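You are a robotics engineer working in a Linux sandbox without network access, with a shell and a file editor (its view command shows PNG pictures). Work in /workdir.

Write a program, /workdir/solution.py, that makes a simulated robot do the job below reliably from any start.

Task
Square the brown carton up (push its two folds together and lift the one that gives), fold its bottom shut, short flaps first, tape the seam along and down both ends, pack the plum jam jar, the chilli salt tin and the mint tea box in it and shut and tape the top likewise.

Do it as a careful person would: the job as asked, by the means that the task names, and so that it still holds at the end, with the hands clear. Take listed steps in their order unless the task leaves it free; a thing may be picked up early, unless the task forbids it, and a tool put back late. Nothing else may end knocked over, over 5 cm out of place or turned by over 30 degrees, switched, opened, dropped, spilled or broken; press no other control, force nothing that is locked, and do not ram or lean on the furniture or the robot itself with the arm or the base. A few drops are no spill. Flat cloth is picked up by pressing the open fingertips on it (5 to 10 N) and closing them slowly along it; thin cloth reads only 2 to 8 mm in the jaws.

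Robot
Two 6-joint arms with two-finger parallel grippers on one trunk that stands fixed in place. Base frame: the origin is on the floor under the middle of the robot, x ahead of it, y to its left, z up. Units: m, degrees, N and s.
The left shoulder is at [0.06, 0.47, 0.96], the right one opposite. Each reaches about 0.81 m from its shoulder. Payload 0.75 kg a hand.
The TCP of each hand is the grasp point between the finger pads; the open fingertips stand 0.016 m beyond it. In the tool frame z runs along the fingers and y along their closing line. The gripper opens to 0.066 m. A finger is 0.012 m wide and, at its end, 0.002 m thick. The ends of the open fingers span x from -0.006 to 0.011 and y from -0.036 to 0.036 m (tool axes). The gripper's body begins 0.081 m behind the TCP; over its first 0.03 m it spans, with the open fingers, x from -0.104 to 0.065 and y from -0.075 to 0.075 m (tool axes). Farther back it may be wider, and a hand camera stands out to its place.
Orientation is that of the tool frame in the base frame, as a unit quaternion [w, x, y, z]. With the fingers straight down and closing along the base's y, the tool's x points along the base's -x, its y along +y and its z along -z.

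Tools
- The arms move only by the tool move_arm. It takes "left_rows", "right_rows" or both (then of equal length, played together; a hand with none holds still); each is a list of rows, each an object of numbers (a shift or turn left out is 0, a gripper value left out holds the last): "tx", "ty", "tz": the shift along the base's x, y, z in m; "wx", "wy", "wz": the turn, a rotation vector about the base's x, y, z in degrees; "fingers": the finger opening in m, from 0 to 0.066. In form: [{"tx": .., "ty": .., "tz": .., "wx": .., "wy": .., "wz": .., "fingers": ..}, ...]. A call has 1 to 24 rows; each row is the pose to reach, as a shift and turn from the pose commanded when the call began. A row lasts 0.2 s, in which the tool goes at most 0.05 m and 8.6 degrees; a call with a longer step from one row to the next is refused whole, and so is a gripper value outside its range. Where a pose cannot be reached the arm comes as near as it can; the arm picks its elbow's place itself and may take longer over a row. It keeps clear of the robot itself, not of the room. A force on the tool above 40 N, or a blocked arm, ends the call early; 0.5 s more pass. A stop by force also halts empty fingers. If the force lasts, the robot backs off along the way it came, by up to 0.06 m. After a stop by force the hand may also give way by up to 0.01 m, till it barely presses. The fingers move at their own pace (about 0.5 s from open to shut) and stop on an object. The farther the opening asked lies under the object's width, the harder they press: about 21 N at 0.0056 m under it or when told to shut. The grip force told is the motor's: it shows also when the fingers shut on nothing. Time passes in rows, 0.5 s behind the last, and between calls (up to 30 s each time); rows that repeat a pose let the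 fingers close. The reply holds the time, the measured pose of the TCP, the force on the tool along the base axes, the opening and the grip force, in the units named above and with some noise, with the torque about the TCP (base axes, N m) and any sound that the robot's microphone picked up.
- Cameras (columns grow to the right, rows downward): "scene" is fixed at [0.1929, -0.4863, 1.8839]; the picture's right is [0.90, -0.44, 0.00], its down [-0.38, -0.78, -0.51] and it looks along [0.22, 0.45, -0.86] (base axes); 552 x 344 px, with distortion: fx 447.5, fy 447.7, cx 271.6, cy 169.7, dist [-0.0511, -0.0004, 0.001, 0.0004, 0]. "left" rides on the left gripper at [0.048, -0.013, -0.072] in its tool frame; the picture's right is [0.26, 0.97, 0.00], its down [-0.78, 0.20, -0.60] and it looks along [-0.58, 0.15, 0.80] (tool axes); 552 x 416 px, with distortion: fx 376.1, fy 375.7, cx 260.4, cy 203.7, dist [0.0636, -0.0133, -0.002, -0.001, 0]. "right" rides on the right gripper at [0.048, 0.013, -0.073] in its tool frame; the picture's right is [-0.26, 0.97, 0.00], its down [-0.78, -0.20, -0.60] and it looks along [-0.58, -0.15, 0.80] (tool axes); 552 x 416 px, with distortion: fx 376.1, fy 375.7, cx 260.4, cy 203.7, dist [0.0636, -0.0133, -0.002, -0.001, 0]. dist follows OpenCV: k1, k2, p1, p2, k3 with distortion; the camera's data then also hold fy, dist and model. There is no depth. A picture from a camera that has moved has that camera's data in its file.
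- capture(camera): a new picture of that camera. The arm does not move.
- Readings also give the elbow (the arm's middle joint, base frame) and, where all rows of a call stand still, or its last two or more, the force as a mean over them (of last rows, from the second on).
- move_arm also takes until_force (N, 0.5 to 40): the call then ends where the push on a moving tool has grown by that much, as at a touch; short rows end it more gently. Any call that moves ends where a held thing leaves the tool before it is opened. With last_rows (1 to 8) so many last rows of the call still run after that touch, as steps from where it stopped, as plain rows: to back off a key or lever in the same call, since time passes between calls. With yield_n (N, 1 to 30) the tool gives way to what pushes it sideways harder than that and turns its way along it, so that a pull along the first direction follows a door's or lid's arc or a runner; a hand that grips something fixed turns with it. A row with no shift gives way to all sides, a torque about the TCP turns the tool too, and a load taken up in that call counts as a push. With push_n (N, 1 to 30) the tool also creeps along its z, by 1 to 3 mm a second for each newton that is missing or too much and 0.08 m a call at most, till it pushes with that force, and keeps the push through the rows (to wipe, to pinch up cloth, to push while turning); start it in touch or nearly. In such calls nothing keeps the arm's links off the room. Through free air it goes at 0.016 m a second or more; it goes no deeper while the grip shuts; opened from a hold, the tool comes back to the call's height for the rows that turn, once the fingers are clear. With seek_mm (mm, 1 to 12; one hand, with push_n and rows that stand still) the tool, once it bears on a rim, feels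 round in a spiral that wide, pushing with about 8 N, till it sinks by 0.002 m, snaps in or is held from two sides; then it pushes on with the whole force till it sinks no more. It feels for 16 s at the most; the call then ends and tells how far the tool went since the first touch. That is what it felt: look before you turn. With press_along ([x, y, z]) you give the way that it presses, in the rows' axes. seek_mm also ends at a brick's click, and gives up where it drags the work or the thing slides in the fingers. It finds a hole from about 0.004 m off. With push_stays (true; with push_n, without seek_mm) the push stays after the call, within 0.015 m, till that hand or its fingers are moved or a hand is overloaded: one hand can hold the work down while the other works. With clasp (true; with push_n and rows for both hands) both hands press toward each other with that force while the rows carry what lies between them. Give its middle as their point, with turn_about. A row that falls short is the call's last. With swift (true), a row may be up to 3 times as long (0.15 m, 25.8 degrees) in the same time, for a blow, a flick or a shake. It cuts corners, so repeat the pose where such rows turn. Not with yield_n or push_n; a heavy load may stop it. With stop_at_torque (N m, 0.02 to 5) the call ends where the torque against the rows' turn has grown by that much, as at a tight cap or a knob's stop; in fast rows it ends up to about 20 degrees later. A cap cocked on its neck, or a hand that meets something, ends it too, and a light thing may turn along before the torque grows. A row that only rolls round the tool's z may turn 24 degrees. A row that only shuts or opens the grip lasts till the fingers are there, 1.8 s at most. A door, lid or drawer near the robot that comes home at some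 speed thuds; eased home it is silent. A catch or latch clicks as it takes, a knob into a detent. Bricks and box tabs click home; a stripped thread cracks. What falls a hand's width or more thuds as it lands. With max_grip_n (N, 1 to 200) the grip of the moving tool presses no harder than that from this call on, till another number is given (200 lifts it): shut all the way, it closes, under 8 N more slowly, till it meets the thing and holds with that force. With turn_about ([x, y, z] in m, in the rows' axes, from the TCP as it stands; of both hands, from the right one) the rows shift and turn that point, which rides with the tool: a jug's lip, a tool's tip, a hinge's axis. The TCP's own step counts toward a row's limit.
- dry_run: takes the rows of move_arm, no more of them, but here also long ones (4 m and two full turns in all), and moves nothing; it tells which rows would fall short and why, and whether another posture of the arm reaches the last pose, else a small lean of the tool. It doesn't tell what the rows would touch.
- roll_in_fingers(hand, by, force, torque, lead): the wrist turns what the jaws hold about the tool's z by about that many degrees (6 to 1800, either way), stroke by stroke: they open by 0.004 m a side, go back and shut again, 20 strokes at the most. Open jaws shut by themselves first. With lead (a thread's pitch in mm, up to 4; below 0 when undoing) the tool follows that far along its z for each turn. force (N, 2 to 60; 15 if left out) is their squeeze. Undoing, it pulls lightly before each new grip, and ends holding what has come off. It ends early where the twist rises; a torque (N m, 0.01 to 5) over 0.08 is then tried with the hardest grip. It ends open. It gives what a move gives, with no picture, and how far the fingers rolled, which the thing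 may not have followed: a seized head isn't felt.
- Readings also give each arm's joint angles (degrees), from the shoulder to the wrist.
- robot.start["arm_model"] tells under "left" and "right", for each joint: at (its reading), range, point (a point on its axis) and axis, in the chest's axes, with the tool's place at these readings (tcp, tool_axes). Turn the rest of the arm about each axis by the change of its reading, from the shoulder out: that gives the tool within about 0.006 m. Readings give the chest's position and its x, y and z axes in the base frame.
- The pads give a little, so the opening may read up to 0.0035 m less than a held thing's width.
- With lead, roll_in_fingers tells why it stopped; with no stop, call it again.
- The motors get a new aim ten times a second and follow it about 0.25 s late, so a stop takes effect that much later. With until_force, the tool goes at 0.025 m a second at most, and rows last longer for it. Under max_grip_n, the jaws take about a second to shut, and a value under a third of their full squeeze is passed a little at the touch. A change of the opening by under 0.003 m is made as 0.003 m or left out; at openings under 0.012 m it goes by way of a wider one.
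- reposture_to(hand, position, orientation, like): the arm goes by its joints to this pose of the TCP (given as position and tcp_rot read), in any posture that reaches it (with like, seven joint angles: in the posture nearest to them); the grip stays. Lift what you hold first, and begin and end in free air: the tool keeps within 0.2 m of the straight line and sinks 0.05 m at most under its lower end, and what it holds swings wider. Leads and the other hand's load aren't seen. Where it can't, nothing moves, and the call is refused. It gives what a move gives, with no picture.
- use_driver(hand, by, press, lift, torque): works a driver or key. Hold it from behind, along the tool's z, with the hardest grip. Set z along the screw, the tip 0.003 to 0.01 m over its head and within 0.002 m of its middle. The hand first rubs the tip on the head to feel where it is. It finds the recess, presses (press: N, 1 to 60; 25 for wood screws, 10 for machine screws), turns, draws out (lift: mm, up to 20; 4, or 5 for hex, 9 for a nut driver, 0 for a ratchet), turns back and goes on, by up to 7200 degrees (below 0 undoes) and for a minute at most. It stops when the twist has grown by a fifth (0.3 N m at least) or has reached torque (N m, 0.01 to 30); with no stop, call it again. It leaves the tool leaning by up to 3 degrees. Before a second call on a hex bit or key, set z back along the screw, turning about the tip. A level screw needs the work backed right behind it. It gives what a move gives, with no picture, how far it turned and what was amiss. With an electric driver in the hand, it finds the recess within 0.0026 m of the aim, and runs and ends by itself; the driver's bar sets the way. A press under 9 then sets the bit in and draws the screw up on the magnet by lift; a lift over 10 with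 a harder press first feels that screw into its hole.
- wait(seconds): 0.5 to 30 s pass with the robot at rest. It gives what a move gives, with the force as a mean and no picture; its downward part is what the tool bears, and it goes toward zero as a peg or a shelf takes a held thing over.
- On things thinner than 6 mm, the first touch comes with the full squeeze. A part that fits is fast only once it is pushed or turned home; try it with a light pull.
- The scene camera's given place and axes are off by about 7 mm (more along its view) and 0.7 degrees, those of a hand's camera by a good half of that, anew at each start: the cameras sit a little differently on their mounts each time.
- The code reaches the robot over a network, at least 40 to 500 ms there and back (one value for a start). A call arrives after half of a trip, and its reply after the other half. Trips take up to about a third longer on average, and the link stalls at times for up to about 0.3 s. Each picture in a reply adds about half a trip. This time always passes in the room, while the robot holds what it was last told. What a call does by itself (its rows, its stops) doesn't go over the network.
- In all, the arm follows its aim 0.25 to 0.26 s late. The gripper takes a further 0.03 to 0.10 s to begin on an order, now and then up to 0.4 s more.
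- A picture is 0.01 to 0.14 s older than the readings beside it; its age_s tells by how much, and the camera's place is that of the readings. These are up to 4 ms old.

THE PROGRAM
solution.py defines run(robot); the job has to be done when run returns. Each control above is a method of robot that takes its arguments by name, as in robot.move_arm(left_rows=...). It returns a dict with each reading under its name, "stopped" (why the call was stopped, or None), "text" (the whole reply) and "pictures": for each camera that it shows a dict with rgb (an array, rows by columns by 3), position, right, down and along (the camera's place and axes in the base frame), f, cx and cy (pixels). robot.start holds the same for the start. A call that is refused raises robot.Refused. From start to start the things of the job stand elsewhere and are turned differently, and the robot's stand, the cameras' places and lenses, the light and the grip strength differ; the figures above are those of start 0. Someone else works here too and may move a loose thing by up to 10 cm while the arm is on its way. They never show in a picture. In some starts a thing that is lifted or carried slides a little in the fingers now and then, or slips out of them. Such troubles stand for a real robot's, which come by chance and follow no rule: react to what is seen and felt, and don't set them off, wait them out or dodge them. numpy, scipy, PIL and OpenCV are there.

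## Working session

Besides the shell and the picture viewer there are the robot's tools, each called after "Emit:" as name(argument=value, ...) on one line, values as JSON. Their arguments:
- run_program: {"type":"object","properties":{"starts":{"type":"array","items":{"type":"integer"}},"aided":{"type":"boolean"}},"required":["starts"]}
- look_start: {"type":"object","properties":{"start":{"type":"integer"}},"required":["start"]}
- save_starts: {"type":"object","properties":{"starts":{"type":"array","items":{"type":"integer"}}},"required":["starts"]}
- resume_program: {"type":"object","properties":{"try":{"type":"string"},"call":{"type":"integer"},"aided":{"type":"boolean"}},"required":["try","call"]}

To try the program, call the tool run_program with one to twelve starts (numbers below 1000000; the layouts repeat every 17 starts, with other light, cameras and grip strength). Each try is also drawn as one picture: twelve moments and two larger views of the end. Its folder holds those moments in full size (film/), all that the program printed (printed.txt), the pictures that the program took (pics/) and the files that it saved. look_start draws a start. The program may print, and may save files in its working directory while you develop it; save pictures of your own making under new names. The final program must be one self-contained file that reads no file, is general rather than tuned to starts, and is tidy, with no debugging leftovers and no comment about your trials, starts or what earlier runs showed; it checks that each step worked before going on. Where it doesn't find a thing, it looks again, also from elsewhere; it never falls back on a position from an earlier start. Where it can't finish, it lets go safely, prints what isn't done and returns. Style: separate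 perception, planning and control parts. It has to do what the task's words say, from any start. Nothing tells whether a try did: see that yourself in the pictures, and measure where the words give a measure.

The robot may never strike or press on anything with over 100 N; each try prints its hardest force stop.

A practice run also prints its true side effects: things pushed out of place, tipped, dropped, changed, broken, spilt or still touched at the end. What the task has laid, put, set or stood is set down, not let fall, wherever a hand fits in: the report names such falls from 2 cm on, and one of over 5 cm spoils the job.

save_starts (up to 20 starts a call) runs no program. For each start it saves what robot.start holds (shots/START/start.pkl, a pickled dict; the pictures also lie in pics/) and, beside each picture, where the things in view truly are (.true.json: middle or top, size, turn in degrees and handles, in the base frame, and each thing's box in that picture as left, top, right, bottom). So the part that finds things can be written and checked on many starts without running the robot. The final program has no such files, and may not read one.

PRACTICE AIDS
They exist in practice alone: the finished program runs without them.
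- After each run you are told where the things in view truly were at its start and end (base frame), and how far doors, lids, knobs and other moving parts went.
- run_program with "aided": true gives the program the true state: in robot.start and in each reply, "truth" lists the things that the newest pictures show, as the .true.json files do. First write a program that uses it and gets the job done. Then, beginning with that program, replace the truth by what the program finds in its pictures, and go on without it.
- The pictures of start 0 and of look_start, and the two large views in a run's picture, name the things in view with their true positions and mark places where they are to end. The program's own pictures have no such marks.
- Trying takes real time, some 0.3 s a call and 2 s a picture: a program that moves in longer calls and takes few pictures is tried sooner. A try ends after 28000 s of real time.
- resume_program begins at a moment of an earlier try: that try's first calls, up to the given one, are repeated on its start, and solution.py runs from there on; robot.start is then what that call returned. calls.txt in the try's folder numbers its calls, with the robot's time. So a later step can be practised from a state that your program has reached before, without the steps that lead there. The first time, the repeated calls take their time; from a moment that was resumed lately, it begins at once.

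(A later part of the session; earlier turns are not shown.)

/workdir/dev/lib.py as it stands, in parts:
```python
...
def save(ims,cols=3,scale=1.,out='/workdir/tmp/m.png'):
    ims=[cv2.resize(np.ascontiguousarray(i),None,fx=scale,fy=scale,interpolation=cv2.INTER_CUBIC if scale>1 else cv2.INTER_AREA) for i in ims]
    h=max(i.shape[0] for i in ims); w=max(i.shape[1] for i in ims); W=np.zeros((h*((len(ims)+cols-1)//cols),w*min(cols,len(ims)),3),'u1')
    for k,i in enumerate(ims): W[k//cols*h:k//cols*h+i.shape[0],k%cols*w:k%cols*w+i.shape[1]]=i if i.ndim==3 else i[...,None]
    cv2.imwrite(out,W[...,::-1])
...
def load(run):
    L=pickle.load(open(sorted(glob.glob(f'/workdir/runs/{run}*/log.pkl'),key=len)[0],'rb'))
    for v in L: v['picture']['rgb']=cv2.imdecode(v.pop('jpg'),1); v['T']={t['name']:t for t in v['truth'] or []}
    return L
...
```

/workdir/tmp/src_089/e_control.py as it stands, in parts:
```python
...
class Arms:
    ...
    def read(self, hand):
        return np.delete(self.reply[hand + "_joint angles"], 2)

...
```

```bash
cd /workdir && cat src/d_planning.py; awk '/^def gun_shape/,/^def standing_shape|^def thing_shape/' src/c_perception*.py | head -90; cat dev/lib.py
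```

```text
# ======================================================================================
# Planning
# ======================================================================================

REACH = 0.598                                   # of the wrist from the shoulder, short of a straight arm
PARKED = vec(-45, -20, 112, 0, 88, -20)         # clear of the scene camera's view of the table
ASIDE = vec(0, -20, 112, 0, 88, 0)              # clear of its view of the carton
CLUTTER = Box(vec(0.5, 0, 0.78), np.eye(3), vec(0.3, 0.6, 0.04))      # whatever lies about at first
WORK = Carton(vec(0.378, 0.045, MIDDLE_HEIGHT["bottom up"]), -47, "bottom up")
PACKING = Carton(vec(0.394, 0.022, MIDDLE_HEIGHT["upright"]), -38, "upright", lower=SHUT)
PLACES = {"bottom up": WORK, "upright": PACKING}
SQUARING_X = 0.476                              # where the flat carton leaves the left hand room before the deck
GUN_REST = Gun(vec(0.56, 0.42, GUN_HEIGHT), 8)

Load = namedtuple("Load", "weight centre contact parts")        # in tool axes
NO_LOAD = Load(0.0, 0 * Z, TIP * Z, ())
Body = namedtuple("Body", "q opening load")


def leaflet_zone(gun=None):
    """Where the leaflet may stand, leaning back: ahead, but not where the gun was found."""
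    right, left = -0.23, min(0.29, gun.centre[1] - 0.05) if gun and gun.centre[0] > 0.6 else 0.29
    return Box(vec(0.773, (left + right) / 2, 0.843), ry(25), vec(0.1, (left - right) / 2, 0.16))


def reachable(hand, pose):
    """The pose, leant towards the shoulder about the fingertips as far as the reach demands."""
    tip = pose.p + TIP * pose.R[:, 2]
    axis = unit(np.cross(pose.R[:, 2], tip - shoulder(hand)))
    for lean in np.arange(0, 25, 0.5):
        leant = at_tip(tip, from_rotvec(axis * lean) @ pose.R, pose.opening)
        if np.linalg.norm(leant.p - HAND * leant.R[:, 2] - shoulder(hand)) <= REACH:
            return leant
    raise OutOfReach(f"the {hand} arm cannot reach {np.round(pose.p, 3)}")


def sample_motion(start, steps, speed, turn):
    """Rows of (joint angles, opening) for each hand, in straight lines through steps of poses."""
    rows, q = [], dict(start)
    origin = {hand: forward(hand, q[hand]) for hand in q}
    for step in steps:
        count = 1 + int(max(max(np.linalg.norm(pose.p - origin[hand].p) / speed,
                                np.linalg.norm(to_rotvec(pose.R @ origin[hand].R.T)) / turn)
                            for hand, pose in step.items()) - 1e-6)
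        for index in range(1, count + 1):
            for hand, pose in step.items():
                q[hand] = nearest_posture(hand, reachable(hand, between(origin[hand], pose, index / count)), q[hand])
                if joint_margin(q[hand]) < 0:
                    raise OutOfReach(f"a joint of the {hand} arm would meet its limit")
            rows.append({hand: (q[hand], pose.opening) for hand, pose in step.items()})
        origin.update(step)
    return rows


def joint_line(hand, start, end):
    """Joint angles from start to end, in steps that the tool can make in a row."""
    way = [forward(hand, start + (end - start) * share).p for share in np.linspace(0, 1, 9)]
    turn = np.linalg.norm(np.abs(end - start) @ [[1, 0, 0], [0, 1, 0], [0, 1, 0], [0, 0, 1], [0, 1, 0], [0, 0, 1]])
    count = 1 + int(max(np.linalg.norm(np.diff(way, axis=0), axis=1).max() * 8 / 0.042, turn / 8))
    return [start + (end - start) * index / count for index in range(1, count + 1)]


def clearance(parts, boxes, other=None):
    """Least distance of an arm's parts from boxes and from a tree of the other arm's points."""
    points = np.concatenate(parts)
    least = min(box_distance(points, box).min() for box in boxes)
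    return least if other is None else min(least, other.query(points, distance_upper_bound=0.06)[0].min() - 0.012)


def body_points(hand, body):
    return np.concatenate(arm_parts(hand, body.q, body.opening, body.load.parts))


def find_route(hand, body, end, boxes, other):
    """Joint angles that lead an arm to an end, clear of the boxes and of the other arm; None if there are none."""
    @cache
    def room(*q):
        return clearance([body_points(hand, body._replace(q=q))], boxes, other)

    def ways_out(q):
        pose, ways = forward(hand, q), [[q]]
        for shift in (0.05 * Z, 0.11 * Z, 0.18 * Z, vec(-0.045, 0, 0.09), -0.07 * pose.R[:, 2]):
            try:
                rows = sample_motion({hand: q}, [{hand: shifted(pose, shift)}], 0.03, 7)
                ways.append([q] + [row[hand][0] for row in rows])
            except OutOfReach:
                pass
        ways += [way + joint_line(hand, way[-1], way[-1] - vec(0, lift, 0, 0, 0, 0))
                 for way in (ways[0], ways[-1]) for lift in (15, 32)]
        need = min(0.015, room(*q) - 0.003)
        return [way for way in ways if all(room(*angles) >= need for angles in way[1:])], need

    if joint_margin(end) < 0 or room(*end) < -0.006:
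        return None
    (outs, need_out), (ins, need_in) = ways_out(body.q), ways_out(end)
    options = [(out, joint_line(hand, out[-1], back[-1]), back) for out in outs for back in ins]
    options += [(out, joint_line(hand, out[-1], ASIDE) + joint_line(hand, ASIDE, back[-1]), back)
                for out in outs for back in ins]
    options.sort(key=lambda option: sum(map(len, option)))
    for wanted, (out, middle, back) in product((0.02, 0.011), options):
        growth = 0.004 * np.arange(len(middle))
        needs = np.minimum(wanted, np.minimum(need_out + growth, need_in + growth[::-1]))
        if all(room(*q) >= need for q, need in zip(middle, needs)):
            return out[1:] + middle + back[-2::-1]
    return None


def plan_travel(bodies, ends, boxes):
    """Lists of rows that take the arms to their ends: together where they keep apart, else one after the other."""
    def apart(row):
        left, right = (body_points(hand, bodies[hand]._replace(q=row[hand][0])) for hand in SIDE)
        return cKDTree(left).query(right, distance_upper_bound=0.025)[0].min() > 0.025

    for order in permutations(ends):
        now, routes = dict(bodies), {}
        for hand in order:
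            other = RIGHT if hand == LEFT else LEFT
            route = find_route(hand, now[hand], ends[hand], boxes, cKDTree(body_points(other, now[other])))
            if route is None:
                break
            routes[hand] = [(q, now[hand].opening) for q in route]
            now[hand] = now[hand]._replace(q=ends[hand])
        else:
            rows = [{hand: route[min(index, len(route) - 1)] for hand, route in routes.items()}
                    for index in range(max(map(len, routes.values())))]
            if len(routes) == 1 or all(map(apart, rows)):
                return [rows]
            return [[{hand: row} for row in route] for hand, route in routes.items()]
    raise OutOfReach(f"no free way for the {' and the '.join(ends)} arm")


def looking(hand, target, R, distance):
    """Pose whose camera sees a point between the open fingers."""
    side = SIDE[hand]
    return Pose(target - R @ (vec(0.048, -0.013 * side, -0.072) + distance * unit((-0.62, 0.13 * side, 0.78))), R, OPEN)


def calibration_postures(hand, flat, count=7):
    """Postures as unlike each other as can be from which a hand's camera sees the flat carton, in a short round."""
    options = []
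    for sway, pitch, roll, distance in product(range(-45, 46, 15), range(-50, 21, 14), range(-120, 121, 30),
                                               (0.27, 0.35)):
        R = rz(heading(flat.centre - shoulder(hand))) @ rx(sway) @ ry(pitch) @ rz(roll) @ DOWN
        pose = looking(hand, flat.point(0, 0.015, 0), R, distance)
        if pose.p[2] - flat.centre[2] < 0.7 * distance - 0.045:
            continue
        if np.linalg.norm(pose.p - HAND * R[:, 2] - shoulder(hand)) < REACH - 0.01:
            q = postures(hand, pose)[0]
            if (abs(q[3]) < 75 and 25 < q[4] < 112 and abs(q[5]) < 100
                    and clearance(arm_parts(hand, q, OPEN), ROOM + [leaflet_zone()]) > 0.04):
                options.append(q)
    if len(options) < count:
        raise Trouble(f"the {hand} hand cannot get a good view of the carton")
    options = np.array(options)
    scaled = options / vec(25, 25, 35, 45, 30, 70)
    chosen = [np.linalg.norm(scaled - scaled.mean(0), axis=1).argmax()]
    while len(chosen) < count:
        chosen.append(np.linalg.norm(scaled[:, None] - scaled[chosen], axis=2).min(1).argmax())
    return min(permutations(options[chosen]),
               key=lambda order: np.abs(np.diff([ASIDE, *order, ASIDE], axis=0)).max(1).sum())
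def gun_shape(gun):
    edges, handle = picked(GUN_EDGES, in_sight(gun, GUN_EDGES.points)), gun.boxes()[1]
    return placed(edges, gun.centre, gun.axes), [handle._replace(half=handle.half - 0.002)]


LID_SPOTS = np.array([rz(turn) @ X * 0.018 for turn in range(0, 360, 30)])


def top_shape(thing):
    """Rim of the top of a thing to pack."""
    half = thing.item.half
    sides = [(rz(turn) @ vec(half, -half, 0), rz(turn) @ vec(half, half, 0), STEP) for turn in range(0, 360, 90)]
    rim = line_edges(sides if thing.item.square else circle_segments(0 * Z, half, STEP), BOLD)
    return placed(rim, thing.centre, thing.axes), ()


def panel_edges(faces, ticks):
    """Sides and end of a panel whose half sizes are one, on some of its faces."""
    def spread(count):
        return (np.arange(count) + 0.5) * 2 / count - 1

    rows = [(vec(side, up, face), Y, STEP, FAINT) for face in faces for side in (-1, 1) for up in spread(6)]
    rows += [(vec(along, 1, face), X, STEP, FAINT) for face in faces for along in spread(ticks)]
    return Edges(*map(np.array, zip(*rows)))


WALL_EDGES, FLAP_EDGES = panel_edges((-1,), 12), panel_edges((-1, 1), 12)


def panel_shape(box, edges):
    return placed(edges._replace(points=edges.points * box.half), box.centre, box.axes)


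def carton_edges(boxes):
    parts = [panel_shape(box, WALL_EDGES if index < 4 else FLAP_EDGES) for index, box in enumerate(boxes)]
    return Edges(*map(np.concatenate, zip(*parts)))


SHUT_POINTS = carton_edges(Carton(0 * Z, 0, "upright", upper=SHUT).panels()).points
BESIDE_TAPE = (np.abs(SHUT_POINTS[:, 0]) > 0.028) | (SHUT_POINTS[:, 2] < 0)


def carton_shape(carton):
    boxes = carton.panels()
    return picked(carton_edges(boxes), BESIDE_TAPE if carton.taped else slice(None)), boxes


def shifts_within(radius, step):
    grid = table_grid((-radius, -radius), (radius, radius), step)
    return grid[np.linalg.norm(grid, axis=1) <= radius + 1e-6]


def best_fit(fits):
    return max(fits, key=lambda fit: fit[1])


def search_near(views, shape, thing, radius, turn, keep):
    """The few likeliest poses within that many metres and degrees of where a thing was."""
    step = float(np.clip(radius / 8, 0.004, 0.008))
    return search(views, shape, thing, shifts_within(radius, step), np.linspace(-turn, turn, 2 * round(turn / 4) + 1), step, keep)


def track(find, views, guesses):
    """A thing near one of its likely places; or, if the views speak clearly more for that, farther off."""
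    def likeliest(fits):
        return max(enumerate(fits), key=lambda pair: pair[1][1] + 0.05 * (pair[0] == 0))[1]

    if not views:
        return guesses[0], 0.0
    near = likeliest(find(views, guess, NEARBY) for guess in guesses)
    if near[1] > CERTAIN:
        return near
    far = likeliest(find(views, guess, ANYWHERE) for guess in guesses)
    return likeliest([near, far, find(views, far[0], NEARBY)])


def likeness(views, tint, spots, places):
    """How well the views show a tint at all of some spots round each of many places, from 0 to 1."""
    total, count = 0, 1e-3
    for view in views:
        points = places[:, None] + spots
        red, green = np.moveaxis(view.tints(points) - tint, -1, 0)
        seen = view.sees(points.reshape(-1, 3)).reshape(red.shape)
        total += (seen * np.exp(-((red - 0.3 * green) / (0.11 + 0.8 * tint[0] ** 2)) ** 2 - (green / 0.4) ** 2)).sum(1)
        count += seen.sum(1)
    return total / np.maximum(count, len(spots) / 2)


def find_gun(views, gun, radius, turn):
    """The tape gun, by its red parts and its edges, within that many metres and degrees of where it was."""
import glob,pickle,json,os,sys,time
for f in sorted(glob.glob('/workdir/src/[a-f]_*.py')): exec(compile(open(f).read(),f,'exec'))
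np.set_printoptions(precision=3,suppress=True,linewidth=200)
def truths(n):
    T={}
    for f in glob.glob(f'/workdir/shots/{n}/pics/*.true.json'):
        t=json.load(open(f)); T.update({a['name']:a for a in (t if isinstance(t,list) else t['things'])})
    return T
def true_flat(T):
    for k,d in (('back wall',-.075),('left wall',.105),('right wall',-.105)):
        w=T.get('brown carton '+k)
        if w:
            yaw=heading(-vec(*w['axis'])); return Flat(vec(*w['centre'][:2],TABLE)-rz(yaw)@vec(0,d,0),yaw)
def true_gun(T):
    g=T.get('red tape gun')
    if g: return Gun(vec(*g['centre'])+rz(g['yaw'])@vec(.1415,-.0505,0),g['yaw'])
def true_items(T):
    return {i.name:Standing(vec(*T[i.name]['centre'][:2],T[i.name]['foot_top_z'][1]),wrap(T[i.name]['yaw'],90),i) for i in ITEMS if i.name in T}
def save(ims,cols=3,scale=1.,out='/workdir/tmp/m.png'):
    ims=[cv2.resize(np.ascontiguousarray(i),None,fx=scale,fy=scale,interpolation=cv2.INTER_CUBIC if scale>1 else cv2.INTER_AREA) for i in ims]
    h=max(i.shape[0] for i in ims); w=max(i.shape[1] for i in ims); W=np.zeros((h*((len(ims)+cols-1)//cols),w*min(cols,len(ims)),3),'u1')
    for k,i in enumerate(ims): W[k//cols*h:k//cols*h+i.shape[0],k%cols*w:k%cols*w+i.shape[1]]=i if i.ndim==3 else i[...,None]
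    cv2.imwrite(out,W[...,::-1])
def start(n): return pickle.load(open(f'/workdir/shots/{n}/start.pkl','rb'))
def load(run):
    L=pickle.load(open(sorted(glob.glob(f'/workdir/runs/{run}*/log.pkl'),key=len)[0],'rb'))
    for v in L: v['picture']['rgb']=cv2.imdecode(v.pop('jpg'),1); v['T']={t['name']:t for t in v['truth'] or []}
    return L
ERR0={LEFT:np.zeros(15),RIGHT:np.zeros(15),'scene':np.zeros(6)}
def mkview(v,E=ERR0):
    r=v['reply']; q={h:np.delete(r[h+'_joint angles'],2) for h in SIDE}
    parts=[p for h in SIDE for p in arm_parts(h,q[h]+E[h][6:12],r[h+'_gripper_width'])]
    w=View(v['camera'],v['picture'],q.get(v['camera']),E[v['camera']],parts); w.rgb=v['picture']['rgb']; return w
def draw(w,edges=None,boxes=(),k=1,col=(0,255,0)):
    im=cv2.resize(w.rgb,None,fx=k,fy=k,interpolation=cv2.INTER_CUBIC); m=cv2.resize(w.free,None,fx=k,fy=k)<.5; im[m]=im[m]*.7+vec(0,0,70)
    if edges is not None:
        for u in w.camera.project(edges.points[w.sees(edges.points,boxes)]): cv2.circle(im,tuple(np.round((u+.5)*k-.5).astype(int)),1,col,-1)
    return im if w.name=='scene' else im[::-1,::-1]
def startview(n,cam='scene'):
    s=start(n); return mkview(dict(camera=cam,picture=s['pictures'][cam],reply=s))
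RUNS62=(102,105,109,110,113,117)
def load62(n):
    L=load(f'062_start{n}'); E=pickle.load(open(f'/workdir/tmp/E{n}.pkl','rb')); T={}
    for v in L: T.update(v['T'])
    return L,E,T
def st(v): return eval(v['state'].replace(', sure=True','').replace(', sure=False',''),dict(globals(),array=np.array,Item=lambda name,**k: next(i for i in ITEMS if i.name==name)))
def lview(v):
    d,arms,E=st(v); return mkview(v,E)
def pics(run,idx,cols=3,scale=1.):
    L=load(run); save([L[i]['picture']['rgb'] if L[i]['camera']=='scene' else L[i]['picture']['rgb'][::-1,::-1] for i in idx],cols,scale); return L
```

```bash
cd /workdir && awk '/^def find_gun/,/^def find_standing/' src/c_perception2.py; awk '/^GUN_EDGES|^def gun_edges/,/^def gun_shape/' src/c_perception2.py; grep -n "GUN_EDGES\|GUN_RED\|redness" src/*.py | cut -c1-170; grep -n "def pics\|= tape gun pics" runs/089_start266/dev.txt runs/089_start173/dev.txt | cut -c1-200 | tail -12; python - <<'E'
exec(open('/workdir/dev/lib.py').read())
L=load('089_start266'); print([(i,v['camera']) for i,v in enumerate(L)][66:])
L2=load('089_start173'); print([(i,v['camera']) for i,v in enumerate(L2)][127:])
g=lambda v: v['picture']['rgb'] if v['camera']=='scene' else v['picture']['rgb'][::-1,::-1]
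save([g(L[i]) for i in (69,70,72,79)]+[g(L2[i]) for i in (130,133)],3)
for v in (L[70],L2[133],L[-1]): print(v['T'].get('red tape gun'))
E
```

```text
def find_gun(views, gun, radius, turn):
    """The tape gun, by its red parts and its edges, within that many metres and degrees of where it was."""
    def redness(gun, shifts):
        spots = GUN_RED_SPOTS[in_sight(gun, GUN_RED_SPOTS)]
        return likeness(views, GUN_RED, spots @ gun.axes.T, gun.centre + shifts) ** 2

    step = float(np.clip(radius / 8, 0.004, 0.008))
    shifts, turns = shifts_within(radius, step), np.arange(-turn, turn + 1, 4.0)
    guesses = search(views, gun_shape, gun, shifts, turns, step, 3,
                     np.array([redness(nudged(gun, (0, 0, angle)), shifts) for angle in turns]))
    fits = [fit_pose(views, gun_shape, guess, (14, 10, 6, 4)) for guess in guesses]
    return best_fit((found, min(share, redness(found, np.zeros((1, 3)))[0] * 2)) for found, share in fits)


def find_standing(views, thing, radius, others):
def gun_edges():
    """Rims of the roll, its core and the roller, and the edges of the handle."""
    rim = GUN_ROLL + 0.024 * Z
    segments = (circle_segments(rim, 0.0535, STEP, 20) + circle_segments(rim, 0.0363, DARK_LINE, 20)
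                + circle_segments(0.024 * Z, 0.0125, STEP, 6))
    segments += [((-0.288, y, z), (-0.172, y, z), STEP) for y in (0.023, 0.044) for z in (0.0155, -0.0155)]
    segments += [((x, 0.026, 0.014), (x, 0.041, 0.014), STEP) for x in (-0.294, -0.167)]
    return line_edges(segments, BOLD)


GUN_EDGES = gun_edges()
GUN_RED = (0.65, -0.13)
GUN_RED_SPOTS = np.array([vec(x, 0.0335, 0.015) for x in np.linspace(-0.28, -0.18, 6)]
                         + [GUN_ROLL + rz(turn) @ vec(0.024, 0, 0.024) for turn in range(0, 360, 60)])


def in_sight(gun, points):
    """Which points on the gun its side plate leaves to be seen from above."""
    return (points[:, 0] < -0.165) | (points[:, 1] > 0.07) | (not gun.flipped)


def gun_shape(gun):
src/c_perception2.py:13:GUN_EDGES = gun_edges()
src/c_perception2.py:14:GUN_RED = (0.65, -0.13)
src/c_perception2.py:15:GUN_RED_SPOTS = np.array([vec(x, 0.0335, 0.015) for x in np.linspace(-0.28, -0.18, 6)]
src/c_perception2.py:25:    edges, handle = picked(GUN_EDGES, in_sight(gun, GUN_EDGES.points)), gun.boxes()[1]
src/c_perception2.py:114:    def redness(gun, shifts):
src/c_perception2.py:115:        spots = GUN_RED_SPOTS[in_sight(gun, GUN_RED_SPOTS)]
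src/c_perception2.py:116:        return likeness(views, GUN_RED, spots @ gun.axes.T, gun.centre + shifts) ** 2
src/c_perception2.py:121:                     np.array([redness(nudged(gun, (0, 0, angle)), shifts) for angle in turns]))
src/c_perception2.py:123:    return best_fit((found, min(share, redness(found, np.zeros((1, 3)))[0] * 2)) for found, share in fits)
runs/089_start266/dev.txt:218:  = tape gun pics 76.. shares [0.43, 0.44, 0.43, 0.51, 0.52, 0.49] cpu 10.8 found [320 565 769] 67.8 true [419 541 767] 68.0 BAD
runs/089_start266/dev.txt:242:  = tape gun pics 80.. shares [0.01, 0.34, 0.36, 0.01, 0.32, 0.35] NOT FOUND
runs/089_start173/dev.txt:32:  = tape gun pics 21.. shares [0.91] cpu 0.7 found [491 349 769] 0.4 true [497 350 769] 0.0 
runs/089_start173/dev.txt:134:  = tape gun pics 64.. shares [0.93] cpu 0.2 found [490 350 769] 0.1 true [497 350 769] 0.0 
runs/089_start173/dev.txt:208:  = tape gun pics 68.. shares [0.91] cpu 0.2 found [568 419 769] 7.4 true [575 418 769] 7.0 
runs/089_start173/dev.txt:381:  = tape gun pics 124.. shares [0.91] cpu 0.2 found [568 419 769] 7.4 true [575 418 769] 7.0 
runs/089_start173/dev.txt:455:  = tape gun pics 128.. shares [0.01, 0.86, 0.86] cpu 2.9 found [631 168 769] 8.3 true [637 168 769] 8.0 
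runs/089_start173/dev.txt:457:  = tape gun pics 129.. shares [0.89] cpu 0.2 found [632 168 769] 8.4 true [637 168 769] 8.0 
runs/089_start173/dev.txt:474:  = tape gun pics 131.. shares [0.01, 0.7, 0.71, 0.01, 0.62, 0.63] cpu 8.6 found [547 411 769] -25.8 true [504 313 767] -29.0 BAD
runs/089_start173/dev.txt:476:  = tape gun pics 134.. shares [0.6, 0.6, 0.6] cpu 5.2 found [550 414 769] -26.1 true [502 314 767] -30.0 BAD
runs/089_start173/dev.txt:490:  = tape gun pics 136.. shares [0.69, 0.66, 0.66] cpu 2.6 found [551 410 769] -29.8 true [505 318 767] -33.0 BAD
runs/089_start173/dev.txt:492:  = tape gun pics 137.. shares [0.69, 0.69, 0.69] cpu 5.4 found [553 410 769] -29.8 true [505 318 767] -33.0 BAD
[(66, 'right'), (67, 'right'), (68, 'scene'), (69, 'scene'), (70, 'left'), (71, 'scene'), (72, 'left'), (73, 'scene'), (74, 'left'), (75, 'scene'), (76, 'scene'), (77, 'left'), (78, 'scene'), (79, 'left'), (80, 'scene'), (81, 'scene'), (82, 'left')]
[(127, 'right'), (128, 'scene'), (129, 'scene'), (130, 'left'), (131, 'scene'), (132, 'scene'), (133, 'left'), (134, 'scene'), (135, 'left'), (136, 'scene'), (137, 'scene'), (138, 'left')]
{'name': 'red tape gun', 'centre': [0.33, 0.428, 0.767], 'size': [0.307, 0.125, 0.058], 'yaw': 70.0, 'tilt': 176, 'foot_top_z': [0.727, 0.808], 'handles': [[0.282, 0.347, 0.761]]}
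{'name': 'red tape gun', 'centre': [0.405, 0.426, 0.767], 'size': [0.307, 0.125, 0.058], 'yaw': -29.0, 'tilt': 176, 'foot_top_z': [0.727, 0.808], 'handles': [[0.332, 0.487, 0.761]]}
{'name': 'red tape gun', 'centre': [0.412, 0.458, 0.789], 'size': [0.307, 0.125, 0.058], 'yaw': -84.0, 'tilt': 90, 'foot_top_z': [0.676, 0.903], 'handles': [[0.403, 0.551, 0.772]]}
```

View /workdir/tmp/m.png

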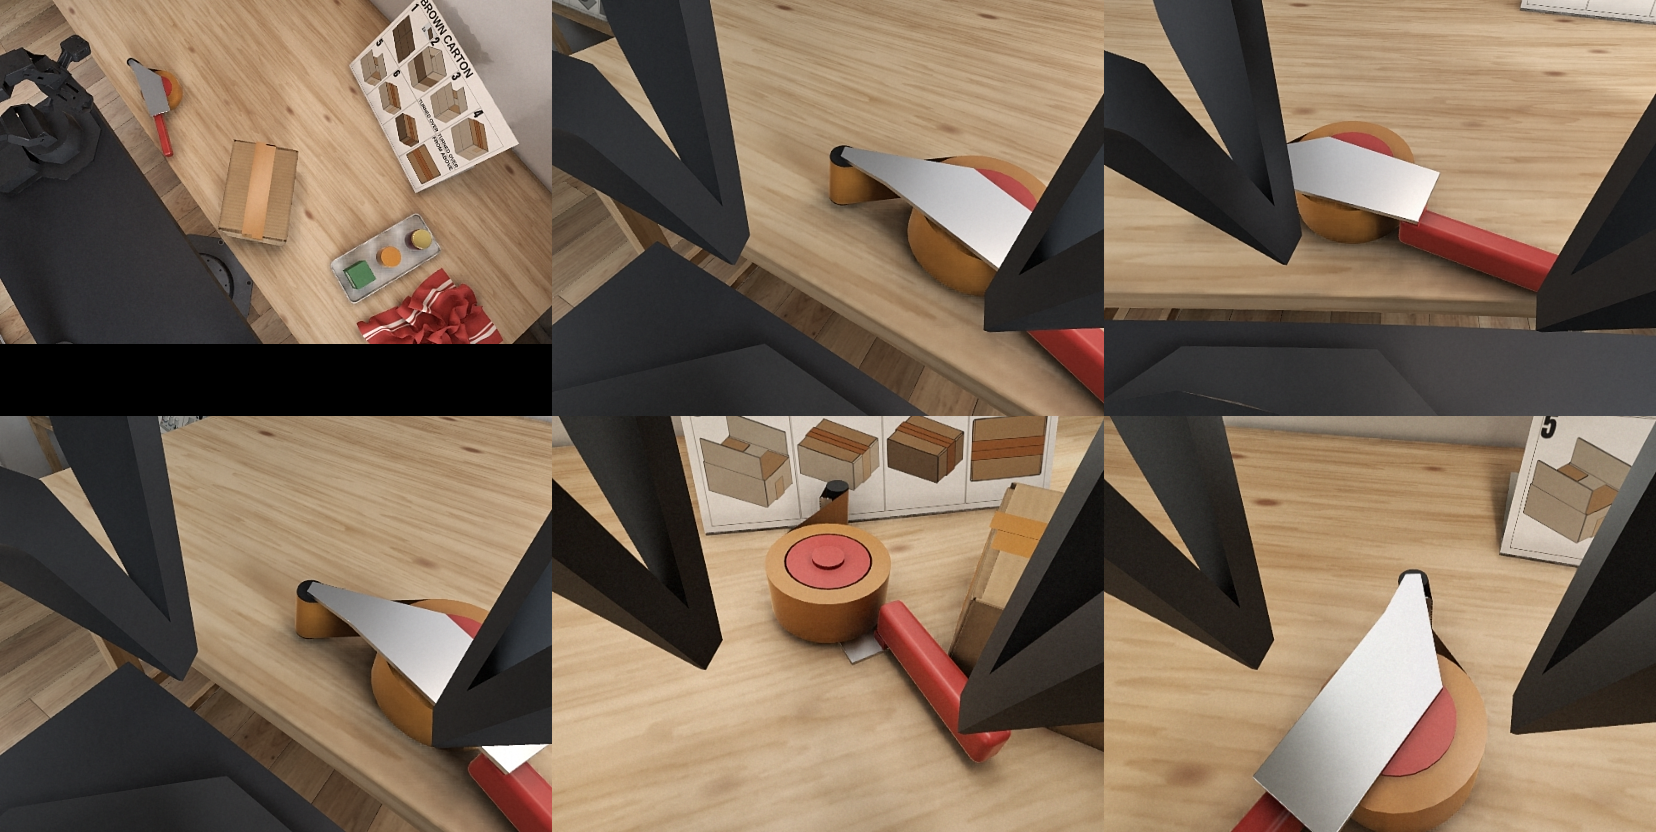

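```bash
cd /workdir && grep -n "^> .*close_top/close\(/[a-z_]*\)\? pic\|TROUBLE\|find_" runs/089_start267/dev.txt | awk -F: '$1>330' | cut -c1-150 | head -70
```

```text
340:> 360 t=573 close_top/close pic 116
341:> 360 t=573 close_top/close/see_shut pic 116
343:> 363 t=573 close_top/close/centre_carton pic 119
344:> 363 t=573 close_top/close/shut_top pic 119
379:> 397 t=629 close_top/close/take_gun pic 124
392:> 409 t=650 close_top/close/aim_roller pic 126
399:  = find_roller [-4 12 0] 0.91
400:  = find_seam -0.6 2.0 1.02
401:> 415 t=662 close_top/close/tape_near_end pic 127
414:> 425 t=677 close_top/close/tape_seam pic 127
418:  = find_roller [7 1 0] 0.93
419:  = find_seam 1.1 0.5 1.91
430:> 436 t=697 close_top/close/tape_far_end pic 128
446:> 450 t=722 close_top/close/put_gun pic 128
458:> 461 t=741 close_top/close/lacking_tape pic 130
464:  = find_bare {'near end': 0, 'far end': 1, 'near half': 0, 'far half': 0}
465:TROUBLE close tape is lacking at the far end
472:> 475 t=766 close_top/close pic 136
473:> 475 t=766 close_top/close/see_shut pic 136
475:> 478 t=766 close_top/close/centre_carton pic 139
476:> 478 t=766 close_top/close/shut_top pic 139
501:> 507 t=811 close_top/close/take_gun pic 147
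514:> 519 t=836 close_top/close/aim_roller pic 149
522:  = find_roller [2 5 0] 0.93
523:  = find_seam 21.5 -4.5 0.87
524:> 526 t=852 close_top/close/tape_near_end pic 150
540:> 539 t=872 close_top/close/tape_seam pic 150
544:  = find_roller [13 -3 0] 0.93
545:  = find_seam 19.0 -1.0 0.32
567:> 561 t=922 close_top/close/tape_far_end pic 151
590:> 582 t=959 close_top/close/put_gun pic 151
605:> 596 t=980 close_top/close/lacking_tape pic 153
614:  = find_bare {'near end': 0, 'far end': 1, 'near half': 0, 'far half': 0}
615:TROUBLE close tape is lacking at the far end
622:> 614 t=1008 close_top/close pic 162
623:> 614 t=1008 close_top/close/see_shut pic 162
625:> 617 t=1008 close_top/close/centre_carton pic 165
626:> 617 t=1008 close_top/close/shut_top pic 165
647:> 636 t=1039 close_top/close/take_gun pic 167
659:> 647 t=1064 close_top/close/aim_roller pic 169
667:  = find_roller [-5 14 0] 0.84
668:  = find_seam 17.2 6.0 0.96
669:> 654 t=1080 close_top/close/tape_near_end pic 170
693:> 674 t=1110 close_top/close/tape_seam pic 170
697:  = find_roller [13 -2 0] 0.94
698:  = find_seam 18.2 5.0 0.35
717:> 693 t=1153 close_top/close/tape_far_end pic 171
740:> 714 t=1189 close_top/close/put_gun pic 171
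753:> 726 t=1209 close_top/close/lacking_tape pic 173
762:  = find_bare {'near end': 0, 'far end': 1, 'near half': 0, 'far half': 0}
763:TROUBLE close tape is lacking at the far end
770:> 744 t=1236 close_top/close pic 182
771:> 744 t=1236 close_top/close/see_shut pic 182
773:> 747 t=1236 close_top/close/centre_carton pic 185
791:> 768 t=1263 close_top/close/shut_top pic 191
813:> 788 t=1300 close_top/close/take_gun pic 193
825:> 799 t=1324 close_top/close/aim_roller pic 195
832:  = find_roller [0 6 0] 0.94
833:  = find_seam 21.7 -6.0 0.89
834:> 805 t=1337 close_top/close/tape_near_end pic 196
853:TROUBLE tape_near_end the tape does not stick to the top
```

```bash
cd /workdir && awk '/> .* turn_over pic/{f=1} f' runs/089_start265/dev.txt | cut -c1-220 | head -64
```

```text
> 253 t=426 turn_over pic 78
  = carton pics 78.. shares [0.88] cpu 0.8 found [386 46 864] -50.9 bot 0 [90 90 90 90] true [382 46 864] -49.7 bot 0 [94 94 91 90] 
> 256 t=426 turn_over/centre_carton pic 81
   257 turn_over step_aside n16 L lack[1 -1 -1] F[1 1 1] w66 R lack[-0 -2 1] F[2 0 1] w66  | [381 46 864] -50.0 bot 0 [94 ? 91 ?] 
   259 approach travel n21 L lack[1 1 -1] F[-5 2 -0] w66  | [382 46 864] -49.7 bot 0 [94 94 91 90] 
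   260 approach travel n7 L lack[1 -1 -1] F[-7 2 -2] w66   
  = carton pics 81.. shares [0.85] cpu 0.8 found [387 45 864] -49.7 bot 0 [90 90 90 90] true [382 46 864] -49.7 bot 0 [94 94 91 90] 
   264 turn_over follow n4 L lack[0 2 -4] F[-0 -0 0] w66 R lack[1 -2 1] F[1 1 2] w0   
   265 turn_over settle n1 L lack[3 -0 2] F[-8 2 0] w66 R lack[-0 -0 -0] F[-0 3 -2] w0   
   266 turn_over settle n1 L lack[-0 -1 5] F[5 -2 0] w66   
   267 turn_over settle n1 L lack[0 -1 -2] F[5 -3 -2] w66 R lack[0 -0 1] F[-0 -2 0] w0   
   268 turn_over follow n3 L lack[5 0 0] F[6 4 -1] w66 R lack[0 2 1] F[-6 -9 2] w0  | [378 46 864] -48.2 bot 0 [94 94 91 90] 
   269 turn_over follow n2 L lack[5 -1 2] F[3 3 -2] w66 R lack[-0 2 2] F[-5 -3 -2] w0  | [378 46 871] -48.0 bot 0 [94 94 91 90] 
   270 turn_over follow n8 L lack[1 3 -2] F[5 2 -2] w66 R lack[1 -1 -1] F[-1 0 -2] w0  | [354 34 875] -27.6 bot 0 [94 94 91 90] 
   271 turn_over follow n5 L lack[3 3 -1] F[4 3 -2] w66 R lack[2 -0 1] F[-2 -4 -2] w0  | [355 32 886] -27.0 bot 0 [94 94 91 90] 
   272 turn_over follow n6 L lack[3 2 1] F[-2 5 0] w66 R lack[0 -1 -2] F[-2 -2 -2] w0  | [358 30 890] -26.4 bot 0 [94 94 91 90] 
   273 turn_over follow n5 L lack[2 2 -2] F[-3 4 2] w66 R lack[-0 0 -1] F[-1 -3 0] w0  | [365 26 887] -29.1 bot 0 [94 94 91 90] 
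   274 turn_over follow n4 L lack[1 2 -3] F[0 5 4] w65 R lack[-2 1 -3] F[-1 -3 0] w0  | [370 24 886] -31.0 bot 0 [94 94 91 90] 
   275 turn_over follow n5 L lack[1 2 -4] F[-1 4 4] w65 R lack[-2 -0 -1] F[-2 -4 0] w0  | [378 19 885] -33.4 bot 0 [94 94 91 90] 
   276 turn_over follow n5 L lack[0 2 -3] F[-2 4 3] w66 R lack[-2 -0 -1] F[-1 -3 2] w0  | [386 13 882] -36.4 bot 0 [94 94 90 90] 
   277 turn_over follow n6 L lack[-0 5 -20] F[-2 6 17] w66 R lack[-2 -0 -1] F[-2 -2 2] w0  | [389 11 882] -34.9 bot 0 [100 94 90 90] 
   278 turn_over follow n5 L lack[0 0 0] F[-1 -0 2] w66 R lack[0 0 0] F[-0 0 -1] w0  | [389 8 880] -35.6 bot 0 [97 93 90 90] !stopped in row 5 (left hand): the force on the tool passed its limit at 48 N (the readings are
TROUBLE turn_over a move was cut short: stopped in row 5 (left hand): the force on the tool passed its limit at 48 N (the readings are from after the stop); the commanded pose is now the measured one
> 278 t=469 let_go pic 84
> 278 t=469 let_go/note_losses pic 84
   279 let_go shift n5 L lack[-0 -2 -4] F[-4 1 1] w66 R lack[-1 -7 -13] F[1 2 -2] w0  | [386 11 864] -39.3 bot 0 [94 93 90 90] 
   280 let_go shift n5 L lack[-1 -2 -3] F[-1 1 -2] w66   
   281 let_go shift n4 R lack[1 -8 -14] F[0 -1 -2] w0   
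> 283 t=480 turn_over pic 84
   287 locate step_aside n1 L lack[-0 -1 -1] F[2 -0 1] w66 R lack[-0 0 -1] F[0 -0 -0] w0  | [386 11 864] -39.0 bot 0 [? ? ? ?] 
   288 locate travel n11 L lack[2 -2 2] F[-2 3 -1] w66  | [386 11 864] -39.0 bot 0 [94 93 90 90] 
  = carton pics 84.. shares [0.37, 0.49, 0.41, 0.31, 0.41, 0.38, 0.73] cpu 4.7 found [391 8 864] -39.7 bot 1 [90 90 90 90] true [386 11 864] -39.3 bot 0 [94 93 90 90] 
> 290 t=488 turn_over/centre_carton pic 89
   291 approach travel n21 L lack[-0 -1 0] F[-6 4 -2] w0 R lack[1 -0 3] F[-1 -0 2] w0  | [386 11 864] -39.3 bot 0 [94 93 90 90] 
   292 approach travel n7 L lack[-0 -1 -1] F[-6 3 -1] w0 R lack[1 0 3] F[0 0 2] w0   
  = carton pics 89.. shares [0.65, 0.63, 0.64] cpu 2.2 found [393 12 864] -39.6 bot 1 [90 90 90 90] true [386 11 864] -39.3 bot 0 [94 93 90 90] 
   296 centre_carton follow n3 L lack[-0 0 1] F[7 -3 -1] w0 R lack[1 1 3] F[-2 -2 2] w0   
   297 centre_carton settle n1 R lack[-1 0 -1] F[0 -0 -1] w0   
   298 centre_carton settle n1 R lack[1 -1 -0] F[-1 -2 0] w0   
   299 centre_carton follow n3 L lack[0 2 1] F[10 2 -1] w0 R lack[2 -1 1] F[-6 -8 2] w0  | [388 12 864] -39.9 bot 0 [94 93 90 90] 
   300 centre_carton follow n1 L lack[2 2 0] F[4 6 -2] w0 R lack[2 -1 -1] F[-6 -4 -1] w0   
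   301 centre_carton follow n2 L lack[1 1 -2] F[-1 7 0] w0 R lack[0 -1 0] F[-5 -7 2] w0  | [391 16 864] -40.3 bot 0 [94 93 90 90] 
   302 centre_carton follow n2 L lack[1 1 -1] F[0 6 -0] w0 R lack[1 -1 0] F[-5 -7 2] w0  | [392 19 864] -42.0 bot 0 [94 93 90 90] 
   303 centre_carton follow n2 L lack[1 2 -2] F[2 5 0] w0 R lack[1 -0 -1] F[-4 -7 1] w0  | [394 20 864] -43.5 bot 0 [94 93 90 90] 
   304 centre_carton follow n2 L lack[1 2 -1] F[-1 7 1] w0 R lack[1 -1 -1] F[-5 -7 0] w0  | [395 23 864] -45.4 bot 0 [93 93 90 90] 
   305 centre_carton follow n1 L lack[-0 2 -1] F[4 2 1] w0 R lack[1 -2 -0] F[-2 -3 1] w0  | [394 24 864] -46.5 bot 0 [93 93 90 90] 
   306 centre_carton follow n3 L lack[-1 -1 -1] F[-7 3 0] w0 R lack[0 -1 -3] F[2 3 -1] w0  | [393 23 864] -46.5 bot 0 [93 93 90 90] 
   307 centre_carton follow n3 L lack[0 -2 1] F[-1 0 -2] w0 R lack[-0 -1 -3] F[1 2 -1] w0   
  = carton pics 92.. shares [0.66, 0.67, 0.68, 0.67, 0.67] cpu 2.7 found [399 23 864] -46.1 bot -1 [90 90 90 90] true [393 23 864] -46.5 bot 0 [93 93 90 90] 
TROUBLE centre_carton the carton is not at its work place
> 310 t=512 let_go pic 95
> 310 t=512 let_go/note_losses pic 95
   311 let_go shift n5 L lack[0 -0 1] F[4 -1 -0] w0 R lack[-1 -0 -2] F[1 4 -1] w0   
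   312 let_go shift n1 L lack[0 -1 0] F[-2 1 -2] w0   
> 314 t=523 turn_over pic 95
  = carton pics 95.. shares [0.62, 0.62, 0.62] cpu 1.3 found [397 21 864] -47.2 bot 0 [90 90 90 90] true None 
> 317 t=523 turn_over/centre_carton pic 98
   318 approach travel n21 L lack[1 0 0] F[-6 2 -2] w0 R lack[0 1 3] F[-0 0 0] w0   
   319 approach travel n8 L lack[0 -1 -0] F[-7 3 0] w0 R lack[1 1 3] F[-0 0 0] w0   
  = carton pics 98.. shares [0.69, 0.69, 0.68] cpu 1.9 found [397 21 864] -47.7 bot -1 [90 90 90 90] true [393 23 864] -46.5 bot 0 [93 93 90 90] 
   323 centre_carton follow n3 L lack[2 1 3] F[-8 3 -1] w0 R lack[-0 -0 1] F[-2 -2 2] w0   
   324 centre_carton settle n1 L lack[-0 -0 -0] F[-5 4 0] w0   
   325 centre_carton follow n3 L lack[1 3 -5] F[-4 7 -0] w0 R lack[0 1 1] F[-5 -6 1] w0  | [392 21 864] -46.9 bot 0 [93 93 90 90] 
   326 centre_carton follow n1 L lack[1 2 -1] F[12 0 -1] w0 R lack[-1 1 1] F[-5 -4 -2] w0  | [393 22 864] -46.7 bot 0 [93 93 90 90] 
```

```bash
cd /workdir && sed -n '/^def holding_ends/,/^def overfolding/p' src/d_planning2.py; for n in 264 263 260; do awk '/> .* turn_over pic/{f=1} f' runs/089_start$n/dev.txt | grep "turn_over follow" | cut -c1-150 | sed -n 2,12p; echo; done
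```

```text
def holding_ends(carton, gap):
    """Both hands' shut fingertips so far from the carton's end walls."""
    return both(lambda hand: at_tip(carton.point(0, SIDE[hand] * (0.111 + gap), 0.022),
                                    carton.axes @ rx(-45 * SIDE[hand]) @ rz(-90 * SIDE[hand]) @ DOWN))


def strayed(carton):
    """Whether the standing carton is too far from its work place for the hands to reach all round it."""
    place = PLACES[carton.attitude]
    return np.linalg.norm((carton.centre - place.centre)[:2]) > 0.028 or abs(wrap(carton.yaw - place.yaw)) > 9


def clasping(middle, yaw, turned, slope, gap):
    """The hands on the end walls: the open left one turns the carton, the right one's tips are the pivot."""
    axes, up = rz(yaw), ry(-turned) @ Z
    fingers = -(cosd(slope) * Y + sind(slope) * up)
    left = axes @ frame(fingers, np.cross(fingers, ry(-turned) @ X))
    right = axes @ frame(cosd(48) * Y - sind(48) * ry(-18) @ Z, ry(-18) @ Z) @ rz(-90)
    return {LEFT: at_tip(middle + axes @ Y * (0.109 + gap + 0.004 * abs(sind(slope))), left, OPEN),
            RIGHT: at_tip(middle - axes @ Y * (0.111 + gap), right)}


def turning_over(carton):
    """(middle, yaw, turned, slope) at each stage of turning the clasped carton over and setting it down."""
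    here, there, end = carton.centre * (1, 1, 0), vec(0.365, 0.03, 0), PACKING.centre * (1, 1, 0)
    stages = [(here + 0.85 * Z, carton.yaw, 0, 30), (here + 0.862 * Z, carton.yaw, 0, 28), (there + 0.875 * Z, -28, 0, 10)]
    stages += [(there + height * Z, -28, turned, slope) for turned, slope, height in (
        (20, 5, 0.895), (45, 0, 0.9), (70, 0, 0.9), (90, 0, 0.9), (112, 0, 0.895), (135, 0, 0.89), (160, -3, 0.88),
        (180, -6, 0.85))]
    return stages + [(end + 0.825 * Z, PACKING.yaw, 180, -17), (end + 0.805 * Z, PACKING.yaw, 180, -22)]


# ---- Folding flaps ----

SHORT_FLAP, LONG_FLAP = {LEFT: FAR, RIGHT: NEAR}, {LEFT: INNER, RIGHT: OUTER}


def overfolding(carton, angle, off=0.002):
   242 turn_over follow n3 L lack[0 -0 2] F[9 4 -1] w66 R lack[-1 1 -1] F[-7 -8 2] w0  | [385 44 864] -45.9 bot 2 [93 93 90 90] 
   243 turn_over follow n2 L lack[-1 -0 -1] F[-1 4 0] w66 R lack[-1 1 2] F[-3 -4 -4] w0  | [386 44 871] -46.0 bot 2 [93 93 90 90] 
   244 turn_over follow n8 L lack[-2 2 -2] F[6 3 -2] w66 R lack[1 -2 0] F[-2 -1 -3] w0  | [361 32 884] -25.5 bot 2 [93 93 90 90] 
   245 turn_over follow n5 L lack[1 2 -2] F[6 3 -3] w66 R lack[0 -0 1] F[-2 -4 -3] w0  | [360 32 890] -25.5 bot 3 [92 93 90 90] 
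   246 turn_over follow n6 L lack[1 2 -1] F[-0 4 1] w66 R lack[-1 -1 -2] F[-1 -3 -0] w0  | [364 31 893] -26.1 lyi 3 [92 92 90 90] 
   247 turn_over follow n5 L lack[-1 3 -1] F[2 4 0] w66 R lack[-2 -0 -3] F[-2 -4 -0] w0  | [368 28 892] -27.3 lyi 3 [92 92 90 90] 
   248 turn_over follow n4 L lack[-1 2 -1] F[-0 5 1] w66 R lack[-2 -0 -3] F[-2 -3 -1] w0  | [370 27 893] -27.6 lyi 3 [92 91 90 90] 
   249 turn_over follow n5 L lack[0 2 -0] F[-0 3 0] w66 R lack[-1 -1 -1] F[-1 -3 1] w0  | [373 25 888] -29.1 lyi 3 [91 91 90 90] 
   250 turn_over follow n5 L lack[0 3 -1] F[1 5 0] w66 R lack[-1 -1 -1] F[-3 -4 1] w0  | [375 24 886] -30.3 upr -3 [0 -0 1 1] 
   251 turn_over follow n6 L lack[-0 2 -2] F[0 4 1] w66 R lack[-0 -2 -0] F[-2 -3 1] w0  | [376 24 879] -31.0 upr -3 [0 -0 1 1] 
   252 turn_over follow n5 L lack[-0 2 -1] F[2 3 1] w66 R lack[-2 -1 -2] F[-2 -2 1] w0  | [378 24 851] -30.8 upr -3 [0 -0 1 1] 

   286 turn_over follow n3 L lack[-0 2 -2] F[2 5 1] w66 R lack[-3 1 1] F[-6 -9 2] w0  | [377 47 864] -47.7 bot 3 [95 93 90 90] 
   287 turn_over follow n2 L lack[-1 3 -2] F[10 1 -3] w66 R lack[-3 2 1] F[-4 -4 -2] w0  | [376 46 871] -47.3 bot 3 [95 93 90 90] 
   288 turn_over follow n8 L lack[1 3 -0] F[5 2 -2] w66 R lack[-1 -1 -0] F[-0 0 -3] w0  | [351 34 880] -25.5 bot 3 [95 93 90 90] 
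   289 turn_over follow n5 L lack[3 5 -2] F[4 2 -3] w66 R lack[-2 1 1] F[-2 -2 -2] w0  | [353 32 889] -25.8 bot 3 [95 93 90 90] 
   290 turn_over follow n6 L lack[3 4 -1] F[-2 3 1] w66 R lack[-3 1 0] F[-1 -2 -2] w0  | [357 31 889] -25.8 lyi 3 [94 93 90 90] 
   291 turn_over follow n5 L lack[2 4 -0] F[-0 4 1] w66 R lack[-3 1 -1] F[-1 -2 1] w0  | [361 28 888] -26.7 lyi 3 [94 93 90 90] 
   292 turn_over follow n4 L lack[2 4 1] F[2 4 -0] w66 R lack[-4 1 -1] F[-2 -4 -0] w0  | [364 27 890] -27.8 lyi 3 [94 93 90 90] 
   293 turn_over follow n5 L lack[2 3 -1] F[-1 3 1] w66 R lack[-3 0 2] F[-2 -3 0] w0  | [368 25 883] -30.6 lyi 3 [94 93 90 90] 
   294 turn_over follow n5 L lack[2 3 -1] F[-2 3 2] w66 R lack[-3 0 0] F[-2 -2 1] w0  | [372 22 882] -31.2 lyi 3 [93 93 90 90] 
   295 turn_over follow n6 L lack[2 3 -0] F[-2 2 1] w66 R lack[-3 -0 1] F[-1 -1 1] w0  | [374 22 876] -31.0 upr -3 [0 -0 1 1] 
   296 turn_over follow n5 L lack[3 4 0] F[2 3 0] w66 R lack[-2 1 1] F[-2 -2 1] w0  | [374 21 849] -30.6 upr -3 [0 1 1 1] 

   250 turn_over follow n3 L lack[1 3 -1] F[7 4 -2] w66 R lack[2 1 0] F[-5 -8 1] w0  | [379 42 864] -46.1 bot 2 [92 93 90 90] 
   251 turn_over follow n2 L lack[0 3 -6] F[0 4 -0] w66 R lack[1 2 1] F[-4 -4 -3] w0  | [379 43 872] -46.1 bot 2 [92 93 90 90] 
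   252 turn_over follow n7 L lack[1 3 -1] F[6 1 -2] w66 R lack[4 -2 -2] F[-2 1 -2] w0  | [358 36 884] -25.8 bot 2 [92 93 90 90] 
   253 turn_over follow n5 L lack[4 4 -2] F[4 3 -1] w66 R lack[2 0 0] F[-2 -3 -3] w0  | [357 34 892] -25.7 bot 2 [92 93 90 90] 
   254 turn_over follow n6 L lack[4 3 -0] F[-2 3 1] w66 R lack[2 0 -0] F[-1 -3 -2] w0  | [358 34 890] -27.0 bot 2 [92 93 90 90] 
   255 turn_over follow n5 L lack[3 4 -1] F[1 5 -0] w66 R lack[2 0 -0] F[-2 -3 0] w0  | [364 30 887] -27.6 lyi 2 [92 92 90 90] 
   256 turn_over follow n4 L lack[3 3 -1] F[0 4 -1] w66 R lack[1 -0 -1] F[-2 -4 0] w0  | [369 28 886] -29.1 lyi 2 [92 92 90 90] 
   257 turn_over follow n5 L lack[2 1 -1] F[-1 4 2] w66 R lack[1 -1 -0] F[-1 -2 1] w0  | [376 26 881] -30.8 lyi 2 [92 92 90 90] 
   258 turn_over follow n5 L lack[2 3 -2] F[-2 3 0] w66 R lack[1 -1 -0] F[-1 -2 2] w0  | [380 23 879] -31.8 lyi 2 [92 91 90 90] 
   259 turn_over follow n6 L lack[3 1 0] F[0 5 0] w66 R lack[1 -1 -0] F[-1 -2 1] w0  | [384 22 874] -31.0 upr -2 [0 -0 1 ?] 
   260 turn_over follow n5 L lack[2 2 -2] F[4 4 0] w66 R lack[1 -1 -1] F[-2 -3 1] w0  | [385 21 852] -30.4 upr -2 [0 0 1 ?] 
```

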